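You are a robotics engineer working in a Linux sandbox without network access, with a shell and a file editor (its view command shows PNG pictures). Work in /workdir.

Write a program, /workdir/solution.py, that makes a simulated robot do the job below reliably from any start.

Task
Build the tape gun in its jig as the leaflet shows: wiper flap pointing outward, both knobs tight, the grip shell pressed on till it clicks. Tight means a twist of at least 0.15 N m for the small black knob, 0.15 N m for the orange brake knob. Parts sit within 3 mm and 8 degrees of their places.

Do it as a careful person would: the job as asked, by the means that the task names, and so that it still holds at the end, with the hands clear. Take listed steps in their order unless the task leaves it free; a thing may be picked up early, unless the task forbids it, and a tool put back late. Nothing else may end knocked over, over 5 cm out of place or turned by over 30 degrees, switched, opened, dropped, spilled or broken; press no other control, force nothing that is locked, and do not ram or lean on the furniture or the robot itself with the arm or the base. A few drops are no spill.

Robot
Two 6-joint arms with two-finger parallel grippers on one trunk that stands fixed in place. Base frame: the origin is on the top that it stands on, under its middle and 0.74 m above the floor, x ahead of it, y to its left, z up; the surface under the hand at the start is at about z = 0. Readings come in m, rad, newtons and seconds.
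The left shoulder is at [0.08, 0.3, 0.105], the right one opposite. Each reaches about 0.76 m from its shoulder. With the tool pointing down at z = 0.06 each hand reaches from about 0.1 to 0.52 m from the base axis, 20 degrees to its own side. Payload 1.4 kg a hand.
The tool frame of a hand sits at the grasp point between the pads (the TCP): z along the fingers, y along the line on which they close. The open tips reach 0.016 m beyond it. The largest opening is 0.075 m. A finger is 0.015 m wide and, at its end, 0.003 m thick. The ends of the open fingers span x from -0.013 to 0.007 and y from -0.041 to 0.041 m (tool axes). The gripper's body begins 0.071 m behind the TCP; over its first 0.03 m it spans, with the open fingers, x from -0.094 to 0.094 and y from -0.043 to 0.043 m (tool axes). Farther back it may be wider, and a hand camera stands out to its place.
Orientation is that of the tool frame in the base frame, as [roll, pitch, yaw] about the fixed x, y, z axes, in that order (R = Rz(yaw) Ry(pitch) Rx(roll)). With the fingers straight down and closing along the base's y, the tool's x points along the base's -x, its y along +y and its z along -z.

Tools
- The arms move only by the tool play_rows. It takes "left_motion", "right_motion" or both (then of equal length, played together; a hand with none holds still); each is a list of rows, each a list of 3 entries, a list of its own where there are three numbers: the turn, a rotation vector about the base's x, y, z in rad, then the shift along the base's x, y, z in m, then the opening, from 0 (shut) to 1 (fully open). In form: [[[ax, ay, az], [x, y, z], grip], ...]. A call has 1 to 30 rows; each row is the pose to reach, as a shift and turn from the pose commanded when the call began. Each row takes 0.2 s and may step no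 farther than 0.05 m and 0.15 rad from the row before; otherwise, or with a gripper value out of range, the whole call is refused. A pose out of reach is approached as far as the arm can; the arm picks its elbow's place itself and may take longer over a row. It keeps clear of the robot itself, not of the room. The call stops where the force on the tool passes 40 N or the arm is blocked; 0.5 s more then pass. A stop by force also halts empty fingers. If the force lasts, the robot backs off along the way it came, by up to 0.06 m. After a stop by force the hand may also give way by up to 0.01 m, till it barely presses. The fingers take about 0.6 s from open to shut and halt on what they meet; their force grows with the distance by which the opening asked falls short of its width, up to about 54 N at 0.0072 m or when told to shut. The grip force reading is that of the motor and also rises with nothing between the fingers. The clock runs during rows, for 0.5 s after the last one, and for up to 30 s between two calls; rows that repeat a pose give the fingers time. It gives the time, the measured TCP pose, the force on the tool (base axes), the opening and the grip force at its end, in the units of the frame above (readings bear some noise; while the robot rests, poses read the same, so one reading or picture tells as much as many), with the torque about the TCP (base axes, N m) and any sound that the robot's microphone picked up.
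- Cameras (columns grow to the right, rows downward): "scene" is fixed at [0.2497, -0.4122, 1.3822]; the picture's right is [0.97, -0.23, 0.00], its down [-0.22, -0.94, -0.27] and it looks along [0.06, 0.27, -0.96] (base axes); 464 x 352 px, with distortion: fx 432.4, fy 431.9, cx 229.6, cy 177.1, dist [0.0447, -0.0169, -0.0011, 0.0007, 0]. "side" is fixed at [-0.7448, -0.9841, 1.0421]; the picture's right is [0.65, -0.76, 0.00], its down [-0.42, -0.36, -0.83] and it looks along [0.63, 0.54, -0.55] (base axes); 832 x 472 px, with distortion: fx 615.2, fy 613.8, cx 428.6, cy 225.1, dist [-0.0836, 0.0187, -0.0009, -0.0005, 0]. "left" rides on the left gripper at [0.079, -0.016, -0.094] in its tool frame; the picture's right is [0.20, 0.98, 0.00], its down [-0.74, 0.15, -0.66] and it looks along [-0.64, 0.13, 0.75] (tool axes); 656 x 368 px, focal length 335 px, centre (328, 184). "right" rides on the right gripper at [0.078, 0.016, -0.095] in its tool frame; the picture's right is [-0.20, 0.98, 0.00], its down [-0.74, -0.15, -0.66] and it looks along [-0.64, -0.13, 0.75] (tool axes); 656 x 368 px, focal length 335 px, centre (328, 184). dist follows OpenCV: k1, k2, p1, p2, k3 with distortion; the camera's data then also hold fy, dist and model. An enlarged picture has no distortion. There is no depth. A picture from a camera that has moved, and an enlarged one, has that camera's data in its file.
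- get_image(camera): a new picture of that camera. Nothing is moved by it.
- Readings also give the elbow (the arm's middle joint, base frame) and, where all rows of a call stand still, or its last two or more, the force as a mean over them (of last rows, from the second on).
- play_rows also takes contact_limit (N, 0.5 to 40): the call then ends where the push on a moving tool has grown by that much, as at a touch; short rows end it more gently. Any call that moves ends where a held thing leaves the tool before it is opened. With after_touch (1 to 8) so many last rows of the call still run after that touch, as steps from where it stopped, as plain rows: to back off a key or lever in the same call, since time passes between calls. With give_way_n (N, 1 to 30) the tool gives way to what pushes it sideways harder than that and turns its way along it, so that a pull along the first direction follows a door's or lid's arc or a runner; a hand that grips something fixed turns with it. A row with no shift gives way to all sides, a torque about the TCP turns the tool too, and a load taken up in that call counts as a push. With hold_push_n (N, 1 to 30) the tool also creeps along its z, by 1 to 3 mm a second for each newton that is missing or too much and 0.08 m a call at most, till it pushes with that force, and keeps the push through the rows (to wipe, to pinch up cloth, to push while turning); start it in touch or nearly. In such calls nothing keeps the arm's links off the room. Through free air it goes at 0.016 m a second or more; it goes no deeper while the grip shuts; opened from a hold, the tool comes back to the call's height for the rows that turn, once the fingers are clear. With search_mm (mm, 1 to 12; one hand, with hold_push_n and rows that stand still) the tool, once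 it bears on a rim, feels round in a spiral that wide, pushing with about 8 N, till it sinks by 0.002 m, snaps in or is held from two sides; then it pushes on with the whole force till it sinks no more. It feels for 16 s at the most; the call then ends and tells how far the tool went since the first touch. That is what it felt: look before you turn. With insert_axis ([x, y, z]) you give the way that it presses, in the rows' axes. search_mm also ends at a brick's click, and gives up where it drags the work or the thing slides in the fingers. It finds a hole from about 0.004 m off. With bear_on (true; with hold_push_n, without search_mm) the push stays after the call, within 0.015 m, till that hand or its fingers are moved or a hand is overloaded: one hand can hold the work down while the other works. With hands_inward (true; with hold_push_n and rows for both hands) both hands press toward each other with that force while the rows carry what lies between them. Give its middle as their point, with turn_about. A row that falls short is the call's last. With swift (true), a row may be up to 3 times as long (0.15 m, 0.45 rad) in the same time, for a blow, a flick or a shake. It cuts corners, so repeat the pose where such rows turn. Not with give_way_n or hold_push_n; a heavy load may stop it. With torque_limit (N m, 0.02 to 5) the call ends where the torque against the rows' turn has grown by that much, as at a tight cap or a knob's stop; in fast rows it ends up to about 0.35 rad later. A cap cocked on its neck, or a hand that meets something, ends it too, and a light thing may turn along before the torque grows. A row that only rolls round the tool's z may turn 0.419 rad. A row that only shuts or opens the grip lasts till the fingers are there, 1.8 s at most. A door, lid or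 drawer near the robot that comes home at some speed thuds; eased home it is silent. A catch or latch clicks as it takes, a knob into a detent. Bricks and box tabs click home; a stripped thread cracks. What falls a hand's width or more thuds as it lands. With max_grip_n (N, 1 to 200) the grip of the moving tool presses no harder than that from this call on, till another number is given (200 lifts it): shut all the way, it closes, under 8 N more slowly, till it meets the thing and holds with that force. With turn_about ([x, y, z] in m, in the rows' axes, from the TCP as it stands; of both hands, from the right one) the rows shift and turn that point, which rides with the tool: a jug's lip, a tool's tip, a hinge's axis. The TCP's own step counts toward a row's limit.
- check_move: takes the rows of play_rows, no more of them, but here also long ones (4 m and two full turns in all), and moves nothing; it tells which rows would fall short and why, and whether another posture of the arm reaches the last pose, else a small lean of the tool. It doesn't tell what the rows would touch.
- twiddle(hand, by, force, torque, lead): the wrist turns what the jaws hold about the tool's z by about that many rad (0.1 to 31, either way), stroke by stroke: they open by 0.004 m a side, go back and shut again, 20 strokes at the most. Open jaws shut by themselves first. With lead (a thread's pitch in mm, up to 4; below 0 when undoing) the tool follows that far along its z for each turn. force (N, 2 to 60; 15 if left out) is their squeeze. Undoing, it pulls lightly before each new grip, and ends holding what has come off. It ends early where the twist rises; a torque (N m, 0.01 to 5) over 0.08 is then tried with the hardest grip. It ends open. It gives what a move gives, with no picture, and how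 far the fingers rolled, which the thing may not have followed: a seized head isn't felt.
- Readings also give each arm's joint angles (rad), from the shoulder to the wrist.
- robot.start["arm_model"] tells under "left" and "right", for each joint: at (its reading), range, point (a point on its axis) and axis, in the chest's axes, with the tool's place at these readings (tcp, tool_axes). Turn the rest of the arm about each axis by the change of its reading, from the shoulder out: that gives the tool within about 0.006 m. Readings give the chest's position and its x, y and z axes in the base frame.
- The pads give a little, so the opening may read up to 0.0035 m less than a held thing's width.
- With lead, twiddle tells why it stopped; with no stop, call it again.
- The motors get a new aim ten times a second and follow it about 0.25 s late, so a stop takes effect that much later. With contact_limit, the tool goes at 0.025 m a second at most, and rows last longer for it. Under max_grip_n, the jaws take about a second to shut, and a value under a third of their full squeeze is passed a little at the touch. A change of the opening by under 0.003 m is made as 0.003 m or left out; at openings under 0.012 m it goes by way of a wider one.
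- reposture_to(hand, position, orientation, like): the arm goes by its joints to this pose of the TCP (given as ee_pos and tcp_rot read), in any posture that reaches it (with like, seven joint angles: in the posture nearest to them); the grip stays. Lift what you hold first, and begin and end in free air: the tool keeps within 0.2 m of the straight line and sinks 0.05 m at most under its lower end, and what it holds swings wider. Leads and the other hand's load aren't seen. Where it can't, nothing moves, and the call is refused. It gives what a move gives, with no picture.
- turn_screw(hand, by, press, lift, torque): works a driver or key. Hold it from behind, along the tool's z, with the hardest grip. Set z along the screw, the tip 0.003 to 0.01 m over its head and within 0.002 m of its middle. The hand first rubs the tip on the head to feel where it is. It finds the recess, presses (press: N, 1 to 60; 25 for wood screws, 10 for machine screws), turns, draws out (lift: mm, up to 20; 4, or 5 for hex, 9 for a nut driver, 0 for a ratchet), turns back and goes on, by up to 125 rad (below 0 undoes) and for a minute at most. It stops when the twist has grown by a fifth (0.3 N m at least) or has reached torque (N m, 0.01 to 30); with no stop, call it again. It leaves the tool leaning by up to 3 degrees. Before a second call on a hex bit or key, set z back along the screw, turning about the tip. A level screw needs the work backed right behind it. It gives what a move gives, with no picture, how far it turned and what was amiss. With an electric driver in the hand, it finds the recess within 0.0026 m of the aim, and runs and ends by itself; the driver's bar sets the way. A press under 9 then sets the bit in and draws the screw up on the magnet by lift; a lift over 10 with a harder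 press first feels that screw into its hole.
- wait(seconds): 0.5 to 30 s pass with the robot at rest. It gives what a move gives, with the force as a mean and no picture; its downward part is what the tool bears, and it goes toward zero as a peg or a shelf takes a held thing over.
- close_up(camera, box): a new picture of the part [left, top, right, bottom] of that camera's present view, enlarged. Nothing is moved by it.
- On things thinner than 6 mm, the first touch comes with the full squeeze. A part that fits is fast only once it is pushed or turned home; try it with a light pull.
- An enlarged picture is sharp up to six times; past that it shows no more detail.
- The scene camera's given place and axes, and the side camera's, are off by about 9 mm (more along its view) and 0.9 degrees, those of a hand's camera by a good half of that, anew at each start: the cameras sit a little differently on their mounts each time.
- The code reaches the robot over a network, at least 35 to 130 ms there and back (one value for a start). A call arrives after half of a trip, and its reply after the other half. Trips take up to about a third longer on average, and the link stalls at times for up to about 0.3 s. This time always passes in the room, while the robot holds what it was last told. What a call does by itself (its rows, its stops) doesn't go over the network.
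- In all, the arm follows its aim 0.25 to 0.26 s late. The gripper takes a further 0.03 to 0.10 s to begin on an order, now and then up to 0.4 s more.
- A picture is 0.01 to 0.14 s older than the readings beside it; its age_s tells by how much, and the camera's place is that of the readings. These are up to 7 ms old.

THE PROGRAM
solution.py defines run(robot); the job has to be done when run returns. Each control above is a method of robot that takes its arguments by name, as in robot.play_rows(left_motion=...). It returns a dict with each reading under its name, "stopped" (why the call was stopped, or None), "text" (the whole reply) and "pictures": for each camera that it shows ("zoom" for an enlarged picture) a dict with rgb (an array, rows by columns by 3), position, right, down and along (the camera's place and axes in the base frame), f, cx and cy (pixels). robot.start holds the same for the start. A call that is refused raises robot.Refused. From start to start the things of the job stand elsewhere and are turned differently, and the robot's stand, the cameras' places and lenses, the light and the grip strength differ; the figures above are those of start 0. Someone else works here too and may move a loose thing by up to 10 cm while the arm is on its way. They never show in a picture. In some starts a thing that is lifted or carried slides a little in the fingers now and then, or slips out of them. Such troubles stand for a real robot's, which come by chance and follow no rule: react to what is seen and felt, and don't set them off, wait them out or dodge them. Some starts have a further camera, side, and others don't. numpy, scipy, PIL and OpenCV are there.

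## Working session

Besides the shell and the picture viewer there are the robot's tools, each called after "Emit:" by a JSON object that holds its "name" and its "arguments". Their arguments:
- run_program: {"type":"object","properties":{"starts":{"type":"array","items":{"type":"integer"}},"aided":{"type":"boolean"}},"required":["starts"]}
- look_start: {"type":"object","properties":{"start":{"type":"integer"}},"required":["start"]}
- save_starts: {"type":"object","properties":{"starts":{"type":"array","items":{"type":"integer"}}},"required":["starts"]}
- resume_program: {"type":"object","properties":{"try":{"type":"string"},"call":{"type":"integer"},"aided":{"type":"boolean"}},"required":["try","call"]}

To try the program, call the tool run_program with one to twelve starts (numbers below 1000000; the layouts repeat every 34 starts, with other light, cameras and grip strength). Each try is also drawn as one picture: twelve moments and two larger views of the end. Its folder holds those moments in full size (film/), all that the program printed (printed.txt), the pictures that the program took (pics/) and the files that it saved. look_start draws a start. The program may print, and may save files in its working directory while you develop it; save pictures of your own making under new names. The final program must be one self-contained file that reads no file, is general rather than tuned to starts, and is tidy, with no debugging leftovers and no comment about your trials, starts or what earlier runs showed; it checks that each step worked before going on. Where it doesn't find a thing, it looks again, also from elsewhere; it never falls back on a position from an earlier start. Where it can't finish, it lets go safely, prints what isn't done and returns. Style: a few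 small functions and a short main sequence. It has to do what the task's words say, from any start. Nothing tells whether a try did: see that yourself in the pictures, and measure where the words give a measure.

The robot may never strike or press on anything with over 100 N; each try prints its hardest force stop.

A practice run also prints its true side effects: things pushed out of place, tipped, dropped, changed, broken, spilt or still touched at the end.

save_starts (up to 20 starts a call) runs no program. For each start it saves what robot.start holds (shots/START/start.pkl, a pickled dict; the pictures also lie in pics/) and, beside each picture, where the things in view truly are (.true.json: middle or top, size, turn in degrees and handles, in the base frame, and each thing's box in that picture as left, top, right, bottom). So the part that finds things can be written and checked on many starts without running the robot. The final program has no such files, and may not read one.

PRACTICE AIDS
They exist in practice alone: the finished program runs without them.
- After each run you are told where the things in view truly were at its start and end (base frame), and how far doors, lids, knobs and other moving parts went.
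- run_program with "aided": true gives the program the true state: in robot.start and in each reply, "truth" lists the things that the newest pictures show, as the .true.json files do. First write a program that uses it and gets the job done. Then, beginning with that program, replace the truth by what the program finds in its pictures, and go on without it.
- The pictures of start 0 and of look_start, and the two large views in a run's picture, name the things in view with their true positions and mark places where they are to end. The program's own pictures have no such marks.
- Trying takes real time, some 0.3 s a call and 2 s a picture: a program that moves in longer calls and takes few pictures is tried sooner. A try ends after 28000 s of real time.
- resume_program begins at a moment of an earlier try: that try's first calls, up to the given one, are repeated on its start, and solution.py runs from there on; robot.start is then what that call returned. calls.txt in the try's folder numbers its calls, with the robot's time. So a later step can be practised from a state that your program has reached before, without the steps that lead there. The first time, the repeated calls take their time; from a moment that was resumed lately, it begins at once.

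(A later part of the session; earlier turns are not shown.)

View /workdir/view/a.png

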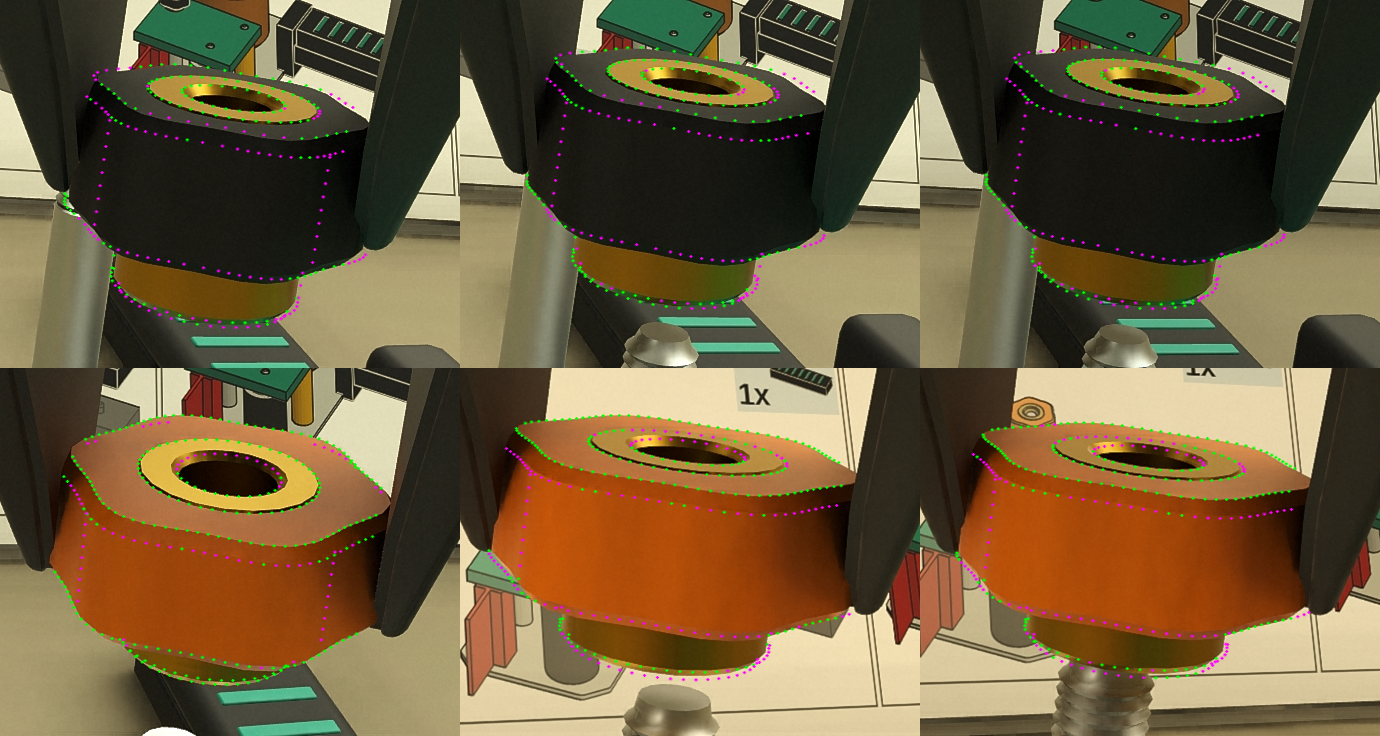

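```bash
cd /workdir && ls && wc -l src/*.py && cat build.sh && cat src/a_geometry.py src/b_shapes.py
```

```text
__pycache__
build.sh
ck
dev
pics
runs
shots
solution.py
src
start0
view
  144 src/a_geometry.py
  203 src/b_shapes.py
   94 src/c_vision.py
  183 src/d_arm.py
  110 src/e_parts.py
  117 src/f_finding.py
  280 src/g_cell.py
  129 src/g_survey.py
  268 src/h_steps.py
   83 src/z_main.py
 1611 total
#!/bin/bash
# build.sh -> final solution (no dev lines);  build.sh dev [checkpoint] -> logging build;  build.sh dev/x.py -> experiment
cd /workdir
if [ -z "$1" ]; then cat src/[a-z]_*.py | grep -v '#DEV' > solution.py
elif [ "$1" = dev ]; then cat src/[a-z]_*.py dev/harness.py > solution.py; [ -n "$2" ] && echo "RESUME = '/workdir/$2'" >> solution.py
else cat src/[a-z]_*.py dev/harness.py "$@" > solution.py; fi
python3 -m py_compile solution.py && wc -l solution.py
"""Builds the tape gun in its jig.

The scene camera finds the things. Each arm calibrates itself on the jig with its hand camera, and
each part is measured on the table and again in the fingers before it goes on its post.
Poses are 4 x 4 matrices in a world that is tied to the jig, with the table at z = 0.
"""
from collections import namedtuple

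import cv2
import numpy as np
from scipy.spatial import ConvexHull
from scipy.spatial.transform import Rotation


class Trouble(Exception):
    """A step went wrong and may be tried anew."""


# ---------------------------------------------------------------- geometry

def rot(vector):
    return cv2.Rodrigues(np.array(vector, float))[0]


def rotvec(R):
    v = np.array([R[2, 1] - R[1, 2], R[0, 2] - R[2, 0], R[1, 0] - R[0, 1]]) / 2
    sin, cos = np.linalg.norm(v), (np.trace(R) - 1) / 2
    return v * np.arctan2(sin, cos) / max(sin, 1e-12) if cos > -.9 else Rotation.from_matrix(R).as_rotvec()


def pose(R=np.eye(3), p=(0, 0, 0)):
    T = np.eye(4)
    T[:3, :3], T[:3, 3] = R, p
    return T


def shift(x=0., y=0., z=0.):
    return pose(p=(x, y, z))


def turn(x=0., y=0., z=0.):
    return pose(rot((x, y, z)))


def inv(T):
    return pose(T[:3, :3].T, -T[:3, :3].T @ T[:3, 3])


def apply(T, points):
    return points @ T[:3, :3].T + T[:3, 3]


def twist(x):
    return pose(rot(x[3:]), x[:3])


def untwist(T):
    return np.concatenate([T[:3, 3], rotvec(T[:3, :3])])


def adjoint(T):
    R = T[:3, :3]
    return np.block([[R, np.cross(T[:3, 3], R.T).T], [np.zeros((3, 3)), R]])


def weights(*sigmas):
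    return np.diag(1 / np.array(sigmas) ** 2)


def distance(A, B):
    return np.linalg.norm(A[:3, 3] - B[:3, 3])


def angle(A, B):
    return np.linalg.norm(rotvec(A[:3, :3].T @ B[:3, :3]))


def circle(x, y, r, n=24):
    a = np.arange(n) * 2 * np.pi / n
    return np.c_[x + r * np.cos(a), y + r * np.sin(a)]


def rect(x0, x1, y0, y1):
    return np.array([[x0, y0], [x1, y0], [x1, y1], [x0, y1]], float)


def at(outline, z):
    return np.c_[outline, np.full(len(outline), z)]


# ---------------------------------------------------------------- kinematics

SIDE = {'left': 1, 'right': -1}
DOWN = pose(np.diag([-1., 1, -1]))
PIVOTS = np.array([[0, 0, 0], [.02, 0, .105], [.02, 0, .369], [.265, 0, .429], [.265, 0, .355], [.265, 0, .355]])
AXES = np.array([[0, 0, 1.], [0, 1, 0], [0, 1, 0], [0, 1, 0], [1, 0, 0], [0, 0, 1]])
LOWEST = np.array([-2.58, -1.535, -1.535, -3.106, -1.535, -2.059])
HIGHEST = np.array([2.58, 2.059, 1.483, -.035, 1.535, 2.059])
MOUNT = {'left': twist([.0778, -.0162, -.0949, -.5996, -.4877, 1.3037]),
         'right': twist([.0779, .016, -.0959, -.5149, -.6324, 1.6898])}


def foot(hand):
    return np.array([.06, .3 * SIDE[hand], 0])


def forward(hand, q):
    R, p = np.eye(3), foot(hand)
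    for pivot, axis, a in zip(PIVOTS, AXES, q):
        turned = R @ rot(axis * a)
        R, p = turned, p + (R - turned) @ pivot
    return pose(R @ DOWN[:3, :3], p + R @ (.221, 0, .1888))


def inverse(hand, T):
    """The six joint angles for a tool pose, or None beyond the arm's length."""
    x, z = T[:3, 0], T[:3, 2]
    v = T[:3, 3] - .1662 * z - .044 * x - foot(hand) - (0, 0, .105)
    q1 = np.arctan2(v[1], v[0])
    back = rot((0, 0, -q1))
    v, x, z = back @ v, back @ x, back @ z
    q5, pitch = np.arcsin(min(1, max(-1, z[1]))), np.arctan2(-z[0], -z[2])
    r, h = v[0] - .02 + .074 * np.sin(pitch), v[2] + .074 * np.cos(pitch)
    a, b, d = .264, np.hypot(.245, .06), np.hypot(r, h)
    if not .05 < d < a + b - .006:
        return None
    q2 = np.arctan2(r, h) - np.arccos((a * a + d * d - b * b) / (2 * a * d))
    q3 = np.pi - np.arccos((a * a + b * b - d * d) / (2 * a * b)) - np.arctan2(.245, .06)
    x = -(rot((0, pitch, 0)) @ rot((q5, 0, 0))).T @ x
    return np.array([q1, q2, q3, pitch - q2 - q3, q5, np.arctan2(x[1], x[0])])


def gravity(q):
    """The torques that the arm's weight puts on its joints."""
    wrist = -1.49 * np.sin(q[1] + q[2] + q[3])
    elbow = wrist + 4.48 * np.cos(q[1] + q[2]) + 1.3 * np.sin(q[1] + q[2])
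    return np.array([0, elbow + 7.68 * np.sin(q[1]), elbow, wrist, 0, 0])


def aimed(p, yaw, tilt=0., lean=0.):
    """A tool pose that points down, tilted toward the direction yaw."""
    return pose(p=p) @ turn(z=yaw) @ turn(y=-tilt) @ turn(x=lean) @ DOWN


# ---------------------------------------------------------------- shapes

class Shape:
    """Convex solids, painted patches and the edges by which they are known. Built in mm, used in m."""

    def __init__(self, step=1.):
        self.step = step
        self.points, self.tangents, self.walls = np.zeros((0, 3)), np.zeros((0, 3)), np.zeros((0, 4))
        self.solids, self.planes, self.patches = [], [], []

    def edge(self, points, tangents):
        self.points = np.vstack([self.points, points / 1000])
        self.tangents = np.vstack([self.tangents, np.broadcast_to(tangents, points.shape)])
        return self

    def line(self, *corners):
        for a, b in zip(np.array(corners, float), np.array(corners[1:], float)):
            length = np.linalg.norm(b - a)
            n = max(1, round(length / self.step))
            self.edge(a + np.outer((np.arange(n) + .5) / n, b - a), (b - a) / length)
        return self

    def loop(self, outline, z):
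        return self.line(*at(outline, z), (*outline[0], z))

    def ring(self, x, y, r, z):
        u = circle(0, 0, 1, max(10, round(2 * np.pi * r / self.step)))
        return self.edge(at(u * r + (x, y), z), at(u @ [[0, 1], [-1, 0]], 0))

    def hull(self, corners):
        self.solids.append(np.array(corners, float) / 1000)
        self.planes.append(np.unique(ConvexHull(self.solids[-1]).equations.round(7), axis=0))
        return self

    def block(self, outline, z0, z1):
        return self.hull(np.r_[at(outline, z0), at(outline, z1)])

    def prism(self, outline, z0, z1):
        for x, y in outline:
            self.line((x, y, z0), (x, y, z1))
        return self.loop(outline, z0).loop(outline, z1).block(outline, z0, z1)

    def cylinder(self, x, y, r, z0, z1, rims=()):
        n = max(1, round((z1 - z0) / self.step))
        self.walls = np.vstack([self.walls, [np.array([x, y, z0 + (z1 - z0) * (i + .5) / n, r]) / 1000 for i in range(n)]])
        for z in rims:
            self.ring(x, y, r, z)
        return self.block(circle(x, y, r, 16), z0, z1)

    def paint(self, outline, z, colour):
        self.patches.append((at(outline, z) / 1000, colour))
        return self

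    def join(self, other):
        self.edge(other.points * 1000, other.tangents)
        self.walls = np.vstack([self.walls, other.walls])
        self.solids, self.planes, self.patches = self.solids + other.solids, self.planes + other.planes, self.patches + other.patches
        return self

    def edges(self, eye):
        """Edge points and their directions, with the outlines that round walls show to this eye."""
        v = eye[:2] - self.walls[:, :2]
        toward = np.arctan2(v[:, 1], v[:, 0])
        aside = np.arccos(np.minimum(self.walls[:, 3] / np.maximum(np.linalg.norm(v, axis=1), 1e-9), 1))
        sides = [self.walls[:, :3] + self.walls[:, 3:] * np.c_[np.cos(a), np.sin(a), 0 * a]
                 for a in (toward + aside, toward - aside)]
        return np.vstack([self.points, *sides]), np.vstack([self.tangents, np.tile([0, 0, 1.], (2 * len(v), 1))])

    def hides(self, points, eye, grow=-.00025):
        hidden = np.zeros(len(points), bool)
        for planes in self.planes:
            near, far = points @ planes[:, :3].T + planes[:, 3] - grow, planes[:, :3] @ eye + planes[:, 3] - grow
            t = near / np.where(near == far, 1e-12, near - far)
            enter = np.where(near > 0, np.where(far > 0, 2, t), 0).max(1)
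            hidden |= enter < np.where((near <= 0) & (far > 0), t, 1).min(1)
        return hidden

    def contains(self, points, grow=0.):
        return np.any([(points @ p[:, :3].T + p[:, 3]).max(1) < grow for p in self.planes], axis=0)

    def skin(self, spacing):
        """Points spread over the surface."""
        points = []
        for corners in self.solids:
            for triangle in corners[ConvexHull(corners).simplices]:
                n = int(np.ptp(triangle, axis=0).max() / spacing * 2) + 1
                points.append(np.array([(i, j, n - i - j) for i in range(n + 1) for j in range(n + 1 - i)]) / n @ triangle)
        points = np.vstack(points)
        first = np.unique(np.round(points / spacing), axis=0, return_index=True)[1]
        return np.vstack([points[first], *self.solids])


def finger_shape(opening, sides=(-1, 1)):
    shape = Shape(1.5)
    sections = [(15, -7.5, 6.2, 2.6), (-14, -27.5, 6.6, 7.1), (-40, -47, 7, 17.5), (-68, -94, 8, 25)]
    outline = [(7, 17.45, -40), (6.5, 7.07, -13.8), (6.17, 2.31, 13.9), (5.16, -.13, 14), (-7, 0, 13.9), (-37, 0, -27)]
    for side in sides:
        shape.line(*[(x, side * (y + opening * 500), z) for x, y, z in outline])
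        for pair in zip(sections, sections[1:]):
            shape.hull(np.vstack([at(rect(x0, x1, side * opening * 500, side * (y + opening * 500)), z) for z, x0, x1, y in pair]))
    return shape


def palm_shape(hand):
    y = -16 * SIDE[hand]
    camera = (105, -103), (98, -86), (83, -81), (62, -100), (83, -124), (98, -119)
    shape = Shape().block(rect(-94, 10, -50, 50), -215, -68).block(rect(0, 70, y - 12, y + 12), -125, -88)
    return shape.hull([(x, y + side, z) for x, z in camera for side in (-20, 20)])


def base_shape():
    shape = Shape(4.5).loop(rect(-93.4, 95.3, -115.4, 118.6), 11.5).block(rect(-93.4, 95.3, -115.4, 118.6), 0, 11.5)
    shape.step = 3.
    for x, y in (79.3, 62), (5.8, 105.6), (-39.2, 105.7), (.7, 6.6), (-44.2, 6.5), (-79.7, 58.2), (-79.5, 36.2):
        shape.ring(x, y, 4.6, 16.9).block(circle(x, y, 4.6, 12), 11.5, 16.9)
    for x, y in rect(-84.2, 85.6, -106, 110):
        shape.ring(x, y, 3.2, 12.5)
    return shape


def frame_shape():
    plate = np.array([(74, 84), (74, 39), (56, 12), (-62, 12), (-74, 24), (-74, 90), (-64, 100), (58, 100)])
    shape = Shape(2.).loop(plate, 15).block(plate, 11.5, 15).paint(plate, 15, 'white').paint(rect(20, 52, -99, 16), 39, 'black')
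    shape.cylinder(41, 66, 3.86, 15, 92, [15]).ring(41, 66, 3, 94)
    shape.cylinder(-26, 80, 5.86, 15, 66.9, [15, 66.9]).cylinder(-26, 80, 2.95, 66.9, 86.5).ring(-26, 80, 2, 88.3)
    shape.prism(rect(-62.8, -57.2, 77.2, 82.8), 15, 66.8)
    for x, y in (-54, 38), (-20, 26):
        shape.cylinder(x, y, 3.7, 15, 66.5, [15, 66.5]).cylinder(x, y, 2.3, 66.5, 74)
    shape.step = 3.
    shape.prism(rect(21.9, 49.8, -98.7, 4.8), 25.6, 39).prism(rect(18.9, 53, 4.8, 16.1), 11.5, 55.1)
    for y in -18, -78:
        shape.cylinder(36, y, 2.85, 39, 44.7, [39, 44.7])
    return shape.block(rect(20, 52, -100, 5), 11.5, 25)


def stand_shape():
    """The room that the leaflet and its stand take, from the middle of the leaflet's lower edge."""
    shape = Shape()
    for x in range(0, 134, 8):
        shape.block(rect(x, 195, -210, 210), 0, min(265, 2 * x + 16))
    return shape


def roller_shape(r, chamfer):
    shape = Shape().cylinder(0, 0, r, chamfer, 50 - chamfer, [chamfer, 50 - chamfer]).ring(0, 0, 4.5 - chamfer / 2, 50 - chamfer)
    return (shape.ring(0, 0, r - chamfer, 50) if chamfer else shape).paint(circle(0, 0, 4.3), 50, 'any')


def wiper_shape():
    shape = Shape().prism(rect(-7.9, 7.9, -7.9, 7.9), 0, 50).prism(rect(-35.6, -7.9, -1.1, 1.1), 0, 50)
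    return shape.loop(rect(-3.7, 3.7, -3.7, 3.7), 50).loop(rect(-3.7, 3.7, -3.7, 3.7), 0)


def cover_shape():
    shape = Shape().prism(rect(-28, 28, -38, 38), .3, 7.9)
    for x, y, r in (14, 26, 3.6), (20, -28, 3.06), (-14, -16, 3.06):
        shape.ring(x, y, r, 7.9)
    return shape


def hub_shape():
    shape = Shape().cylinder(0, 0, 27, .5, 2.6, [1, 2.5]).cylinder(0, 0, 18.2, 2.6, 50.6, [50.6])
    return shape.ring(0, 0, 16.9, 52).ring(0, 0, 4.47, 50.6).paint(circle(0, 0, 4.5), 52, 'any')


def roll_shape():
    shape = Shape().cylinder(0, 0, 29, .2, 47.5, [.2, 47.5]).ring(0, 0, 18.85, 48).ring(0, 0, 21.24, 48)
    return shape.paint(circle(0, 0, 21.2), 48, 'any')


def disc_shape():
    shape = Shape().cylinder(0, 0, 26, .3, 2.4, [2.3]).cylinder(0, 0, 10.96, 2.4, 12.3, [12.3])
    return shape.ring(0, 0, 10.26, 13).ring(0, 0, 4.47, 12.4).paint(circle(0, 0, 4.5), 13, 'any')


def knob_shape(r, brass, bore):
    lobes = circle(0, 0, r, 48) * (1 + .05 * np.cos(np.arange(48) * np.pi / 4))[:, None]
    shape = Shape().loop(lobes, 5.8).loop(lobes, 14.85).loop(lobes * .925, 16).ring(0, 0, brass, 16).ring(0, 0, bore, 15.2)
    shape.block(circle(0, 0, r * .95, 12), 5.8, 15).block(circle(0, 0, brass, 12), 0, 5.8)
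    return shape.paint(circle(0, 0, brass), 16, 'brass').paint(circle(0, 0, bore + .4), 16, 'any')


def shell_shape():
    shape = Shape().loop(rect(-14.6, 14.6, -49.9, 49.9), .3).loop(rect(-14.8, 14.8, -49.7, 49.7), 13.3)
    shape.block(rect(-14.7, 14.7, -49.8, 49.8), 0, 13.5).block(rect(-12, 12, -47, 47), 13, 15.5)
    for y in range(-36, 37, 12):
        shape.loop(rect(-10, 10, y - 2, y + 2), 16.1).paint(rect(-10, 10, y - 2, y + 2), 16, 'green')
    return shape


BASE, FRAME, STAND = base_shape(), frame_shape(), stand_shape()
JIG = Shape().join(BASE).join(FRAME)
WRIST = Shape().block(rect(-94, 39, -32, 32), -203, -132).block(rect(-41, 39, -35, 35), -275, -200)
WRIST_SKIN = WRIST.skin(.02)
FINGER = finger_shape(0, [1]).skin(.0045)
PALM = {hand: palm_shape(hand).skin(.011) for hand in SIDE}


def hand_points(hand, opening):
    finger = FINGER + (0, opening / 2, 0)
    return np.vstack([finger, finger * (1, -1, 1), PALM[hand]])
```

```bash
cd /workdir && cat src/c_vision.py src/d_arm.py
```

```text
# ---------------------------------------------------------------- measuring by edges

class Photo:
    def __init__(self, picture):
        self.rgb, self.f = picture['rgb'], picture['f']
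        self.centre = np.array([picture['cx'], picture['cy']]) - .5
        self.size = np.array(self.rgb.shape[1::-1])
        u, _, v = np.linalg.svd(np.array([picture['right'], picture['down'], picture['along']]).T)
        self.T = pose(u @ v, picture['position'])
        self.zoom = 1.
        smooth = cv2.GaussianBlur((self.rgb / np.float32(255)) ** .75 * 255, (0, 0), .7)
        gx, gy = (cv2.Scharr(smooth, cv2.CV_32F, *d) / 32 for d in ((1, 0), (0, 1)))
        self.slopes = np.dstack([(gx * gx - gy * gy).mean(2), (2 * gx * gy).mean(2)])

    def project(self, points):
        return points[..., :2] / np.maximum(points[..., 2:], 1e-3) * self.f + self.centre

    def outline(self, shape, T, covers=()):
        """The edge points in view of a shape at T in the camera: in the shape, in the picture, and their normals."""
        eye = inv(T)[:3, 3]
        points, tangents = shape.edges(eye)
        seen = apply(T, points)
        uv = self.project(seen)
        ok = (seen[:, 2] > .02) & (uv > 2).all(1) & (uv < self.size - 3).all(1)
        ok[ok] = ~shape.hides(points[ok], eye)
        for cover, place, grow in covers:
            ok[ok] = ~cover.hides(apply(inv(place), seen[ok]), inv(place)[:3, 3], grow)
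        along = self.project(seen[ok] + 1e-4 * tangents[ok] @ T[:3, :3].T) - uv[ok]
        return points[ok], uv[ok], along[:, ::-1] * (1, -1) / np.maximum(np.linalg.norm(along, axis=1, keepdims=True), 1e-9)

    def nearest_edges(self, uv, normals, reach):
        """How far along each normal the picture has an edge, and how sure that is."""
        steps = np.arange(-np.ceil(reach) - 1, np.ceil(reach) + 1.1, .5)
        g = cv2.remap(self.slopes, np.float32(uv[:, None] + steps[:, None] * normals[:, None]), None, cv2.INTER_LINEAR)
        nx, ny = normals[:, :1], normals[:, 1:]
        g = np.sqrt(np.maximum(0, g[..., 0] * (nx * nx - ny * ny) + g[..., 1] * 2 * nx * ny))
        before, middle, after, steps = g[:, :-4], g[:, 2:-2], g[:, 4:], steps[2:-2]
        sure = ((middle >= g[:, 1:-3]) & (middle > g[:, 3:-1])) * middle ** 2 / (middle ** 2 + 16)
        best = np.arange(len(uv)), (sure * np.sqrt(middle) * np.exp(-1.5 * (steps / reach) ** 2)).argmax(1)
        a, b, c = before[best], middle[best], after[best]
        return steps[best[1]] + np.clip((a - c) / np.minimum(2 * (a - 2 * b + c), -1e-6), -.6, .6), sure[best]

    def jacobian(self, T, points, normals):
        seen = apply(T, points)
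        g = np.c_[normals, -(normals * seen[:, :2]).sum(1) / seen[:, 2]] * self.f / seen[:, 2:] @ T[:3, :3]
        return np.c_[g, np.cross(points, g)]

    def slide(self, shape, T, span, covers=()):
        """Slides the outline over the picture by up to span pixels; gives the best score and pose."""
        _, uv, normals = self.outline(shape, T, covers)
        if len(uv) < 8:
            return 0., T
        bins = np.round(np.arctan2(normals[:, 1], normals[:, 0]) / np.pi * 8).astype(int) % 8
        width = 2 * span + 1
        total = np.zeros((width, width), np.float32)
        for b in np.unique(bins):
            edges = np.maximum(0, self.slopes @ np.float32([np.cos(b * np.pi / 4), np.sin(b * np.pi / 4)]))
            edges = np.pad(cv2.GaussianBlur(edges / (edges + 60), (0, 0), 1.5), span, constant_values=.15)
            for u, v in uv[bins == b].round().astype(int):
                total += edges[v:v + width, u:u + width]
        best = np.array(np.unravel_index(total.argmax(), total.shape))[::-1] - span
        old, new = (np.r_[uv.mean(0) + d - self.centre, self.f] for d in (0, best))
        return total.max() / len(uv), pose(rot(np.cross(old, new) / np.linalg.norm(old) / np.linalg.norm(new))) @ T


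Fit = namedtuple('Fit', 'T information share count')


def fit(photos, shape, T, trust, reaches, covers=(), prior=None):
    """Moves the shape's pose T in the camera till its edges lie on those of the photos."""
    prior = T if prior is None else prior
    for reach in reaches:
        rows = []
        for photo in photos:
            points, uv, normals = photo.outline(shape, T, covers)
            if len(uv):
                k = photo.zoom ** .5
                offsets, sure = photo.nearest_edges(uv, normals, reach * k)
                rows.append((photo.jacobian(T, points, normals) / k, offsets / k, sure))
        if not rows:
            return Fit(T, np.zeros((6, 6)), 0., 0)
        J, offsets, sure = (np.concatenate(column) for column in zip(*rows))
        pull, step = trust @ untwist(inv(T) @ prior), np.zeros(6)
        for k in .6, .45, .3, .3:
            w = sure / (1 + ((offsets - J @ step) / (k * reach)) ** 2) ** 2 / max(1, reach / 2) ** 2
            information = J.T * w @ J
            step = np.linalg.solve(information + trust, J.T * w @ offsets + pull)
        T = T @ twist(step)
    return Fit(T, information, float(np.mean(sure * (abs(offsets - J @ step) < 1))), len(offsets))


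WIDE, NARROW = (10, 8, 6, 5, 4, 3, 3, 2, 2), (4, 3, 2, 2)


# ---------------------------------------------------------------- arms

JAWS = .075
SAG = np.array([0, .001, .005, .005, 0, 0])
# Camera mount, joint zeros, place of the foot and sag of three joints: how far each may be off.
SPREAD = np.array([.005] * 3 + [.008] * 3 + [.05] * 6 + [.02, .02, .008, .02, .02, .03] + [.001, .002, .002])
PLAY = np.diag([.0005] * 3 + [.002] * 3) ** 2
SHAKE = np.array([1, 1, -1, 1, -1, 1.])
Load = namedtuple('Load', 'part T width')


class Arm:
    """One arm, with a model of its errors that it learns from its views of the jig."""

    def __init__(self, robot, hand):
        self.robot, self.hand = robot, hand
        self.errors, self.views, self.bias = np.zeros(len(SPREAD)), [], np.eye(4)
        self.seen_mount, self.mount_weight = MOUNT[hand], np.zeros((6, 6))
        self.grip, self.load, self.parked, self.heard = 1., None, False, ''
        self.read(robot.start)
        self.aim, self.rests = self.q, 0

    def read(self, reply):
        q, side = reply[self.hand + '_joint angles'], SIDE[self.hand]
        self.q = np.array([-side * q[0], q[1], q[3] - np.pi / 2, q[4] - np.pi / 2, side * (q[5] - np.pi / 2), side * q[6]])
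        self.opening, self.force = reply[self.hand + '_opening'], np.array(reply[self.hand + '_force'])
        self.elbow = np.array(reply[self.hand + '_elbow'])
        self.heard += str(reply.get('heard', ''))
        note('   heard', reply['heard']) if reply.get('heard') else None  #DEV
        return reply

    def bend(self, q, errors):
        return errors[6:12] + (SAG + np.concatenate([[0], errors[18:], [0, 0]])) * gravity(q)

    def model(self, q, errors):
        return twist(errors[12:18]) @ forward(self.hand, q + self.bend(q, errors))

    def tool(self, q=None):
        """Where the tool truly is at these readings."""
        return self.bias @ self.model(self.q if q is None else q, self.errors)

    def joints(self, T):
        """The readings at which the tool truly is at T, or None."""
        q = inverse(self.hand, inv(self.bias @ twist(self.errors[12:18])) @ T)
        return None if q is None else q - self.bend(q - self.errors[6:12], self.errors)

    def slack(self, T):
        """How far the joints stay from their limits at T; below zero out of reach."""
        q = self.joints(T)
        return -1. if q is None else min((q - LOWEST).min(), (HIGHEST - q).min())

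    def mount(self):
        return MOUNT[self.hand] @ twist(self.errors[:6])

    def camera(self):
        return self.tool() @ self.mount()

    def fingers(self, grow=.0015):
        return finger_shape(self.opening + (.002 if self.load else 0)), inv(self.mount()), grow

    def wrist(self, T):
        """The frame of the link before the last joint, with the tool at T."""
        q = self.joints(T)
        return T @ shift(-.044) @ turn(z=0 if q is None else q[5])

    def placed(self, T, points):
        """Points of the hand, together with those of the wrist, with the tool at T."""
        return np.vstack([apply(T, points), apply(self.wrist(T), WRIST_SKIN)])

    def body(self):
        """A rough shape of the whole arm."""
        T, shape = self.tool(), Shape()
        joints = foot(self.hand), foot(self.hand) + (0, 0, .105), self.elbow, (self.wrist(T) @ shift(z=-.24))[:3, 3]
        for ends in zip(joints, joints[1:]):
            shape.hull(np.vstack([at(circle(0, 0, 45, 8), z) + end * 1000 for z in (-30, 30) for end in ends]))
        for link, place in (palm_shape(self.hand), T), (finger_shape(self.opening), T), (WRIST, self.wrist(T)):
            for corners in link.solids:
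                shape.hull(apply(place, corners) * 1000)
        return shape

    def photo(self):
        photo = Photo(self.robot.get_image(camera=self.hand)['pictures'][self.hand])
        q = inverse(self.hand, photo.T @ inv(MOUNT[self.hand]))
        self.q = self.q if q is None else q
        return photo

    def close_up(self, photo, points):
        """An enlarged photo of these points of the camera's frame."""
        uv = np.clip(photo.project(points), 0, photo.size - 1)
        half = min(.5, max(1 / 12, ((np.ptp(uv, axis=0) + 24) / photo.size).max() / 2)) * photo.size
        middle = np.clip((uv.min(0) + uv.max(0)) / 2, half, photo.size - half)
        box = np.r_[middle - half, middle + half].round().astype(int).tolist()
        enlarged = Photo(self.robot.close_up(camera=self.hand, box=box)['pictures']['zoom'])
        enlarged.zoom = enlarged.f / photo.f
        return enlarged

    def misfit(self, errors, q, camera):
        mount = MOUNT[self.hand] @ twist(errors[:6])
        return untwist(inv(self.model(q, errors)) @ camera @ inv(mount))

    def learn(self, camera, doubt):
        """Takes in the true pose of the camera at the present readings; doubt is its covariance in the tool's frame."""
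        self.views.append((self.q, camera, np.linalg.cholesky(np.linalg.inv(doubt + PLAY)).T))
        self.views = self.views[:12] + self.views[12:][-24:]

        def residuals(errors):
            mount = untwist(self.seen_mount @ inv(MOUNT[self.hand] @ twist(errors[:6])))
            return np.concatenate([errors / SPREAD, self.mount_weight @ mount] +
                                  [weight @ self.misfit(errors, q, seen) for q, seen, weight in self.views])

        for _ in range(3 if len(self.views) < 6 else 1):
            r = residuals(self.errors)
            J = np.array([residuals(self.errors + step) - r for step in np.eye(len(SPREAD)) * 1e-6]).T / 1e-6
            self.errors = self.errors - np.linalg.lstsq(J, r, rcond=None)[0]
        rest = PLAY @ np.linalg.solve(doubt + PLAY, self.misfit(self.errors, self.q, camera))
        T = self.model(self.q, self.errors)
        self.bias = shift(*T[:3, :3] @ rest[:3])

    def play(self, path, opening=None, **options):
        """Runs through a list of joint angles, a row for each; gives the last reply."""
        self.grip = self.grip if opening is None else float(np.clip(opening / JAWS, 0, 1))
        for first in range(0, len(path), 30):
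            start, rows = forward(self.hand, self.aim), []
            for q in path[first:first + 30]:
                T = forward(self.hand, q)
                rows.append([rotvec(T[:3, :3] @ start[:3, :3].T).tolist(), (T[:3, 3] - start[:3, 3]).tolist(), self.grip])
            try:
                reply = self.read(self.robot.play_rows(**{self.hand + '_motion': rows}, **options))
            except self.robot.Refused as refusal:
                raise Trouble('a move of the %s arm was refused: %s' % (self.hand, refusal))
            self.aim, self.rests = (self.q, 0) if reply['stopped'] else (q, self.rests)
            note('   stopped:', reply['stopped']) if reply['stopped'] else None  #DEV
            if self.load and self.opening < self.load.width - .006:
                part, self.load = self.load.part, None
                raise Trouble('the %s slipped out of the fingers' % part.name)
            if reply['stopped']:
                break
        return reply

    def steps(self, a, b, pace=.03):
        """Joint angles from a to b, starting and ending gently."""
        poses = [forward(self.hand, a + (b - a) * t) for t in np.linspace(0, 1, 9)]
        n = int(8 * 1.3 * max(max(distance(A, B) / pace, angle(A, B) / .13) for A, B in zip(poses, poses[1:]))) + 1
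        t = np.arange(1, n + 1) / n
        return list(a + np.outer(t - .25 * np.sin(2 * np.pi * t) / (2 * np.pi), b - a))

    def straight(self, T, pace=.01):
        """Joint angles along a straight line of the tool from the present aim to T."""
        start = self.tool(self.aim)
        x = untwist(inv(start) @ T)
        n = int(max(np.linalg.norm(x[:3]) / pace, np.linalg.norm(x[3:]) / .1)) + 1
        path = [self.joints(start @ twist(x * (i + 1) / n)) for i in range(n)]
        if any(q is None for q in path):
            raise Trouble('a move is out of reach')
        return path

    def move(self, T, pace=.01, opening=None, **options):
        return self.play(self.straight(T, pace), opening, **options)

    def settle(self, T, size=.02, rows=24):
        """Goes to T with a fading shake, which keeps the joints' friction from holding the tool off its aim."""
        path = self.straight(T)
        path += [path[-1] + SHAKE * size * (1 - k / (rows - 1)) * (-1) ** k for k in range(rows)]
        reply = self.play(path)
        self.rests += 1
        self.aim = self.aim + (self.q - self.aim) / min(self.rests, 4)
        return reply

    def wiggle(self, T, radius, rows=30):
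        """Goes to T while circling ever wider about the way, so that a hole finds its post."""
        line = self.straight(T, distance(self.tool(self.aim), T) / (rows * .4) + 1e-6)
        path = []
        for k in range(rows):
            fade = min(1, (rows - 1 - k) / 5)
            r = radius * min(1, .4 + k / rows) * fade
            q = self.joints(shift(r * np.cos(1.75 * k), r * np.sin(1.75 * k)) @ self.tool(line[min(k, len(line) - 1)]))
            path.append((line[-1] if q is None else q) + SHAKE * .012 * fade * (-1) ** k)
        return self.play(path)

    def jaws(self, opening, **options):
        return self.play([self.aim] * 3, opening, **options)
```

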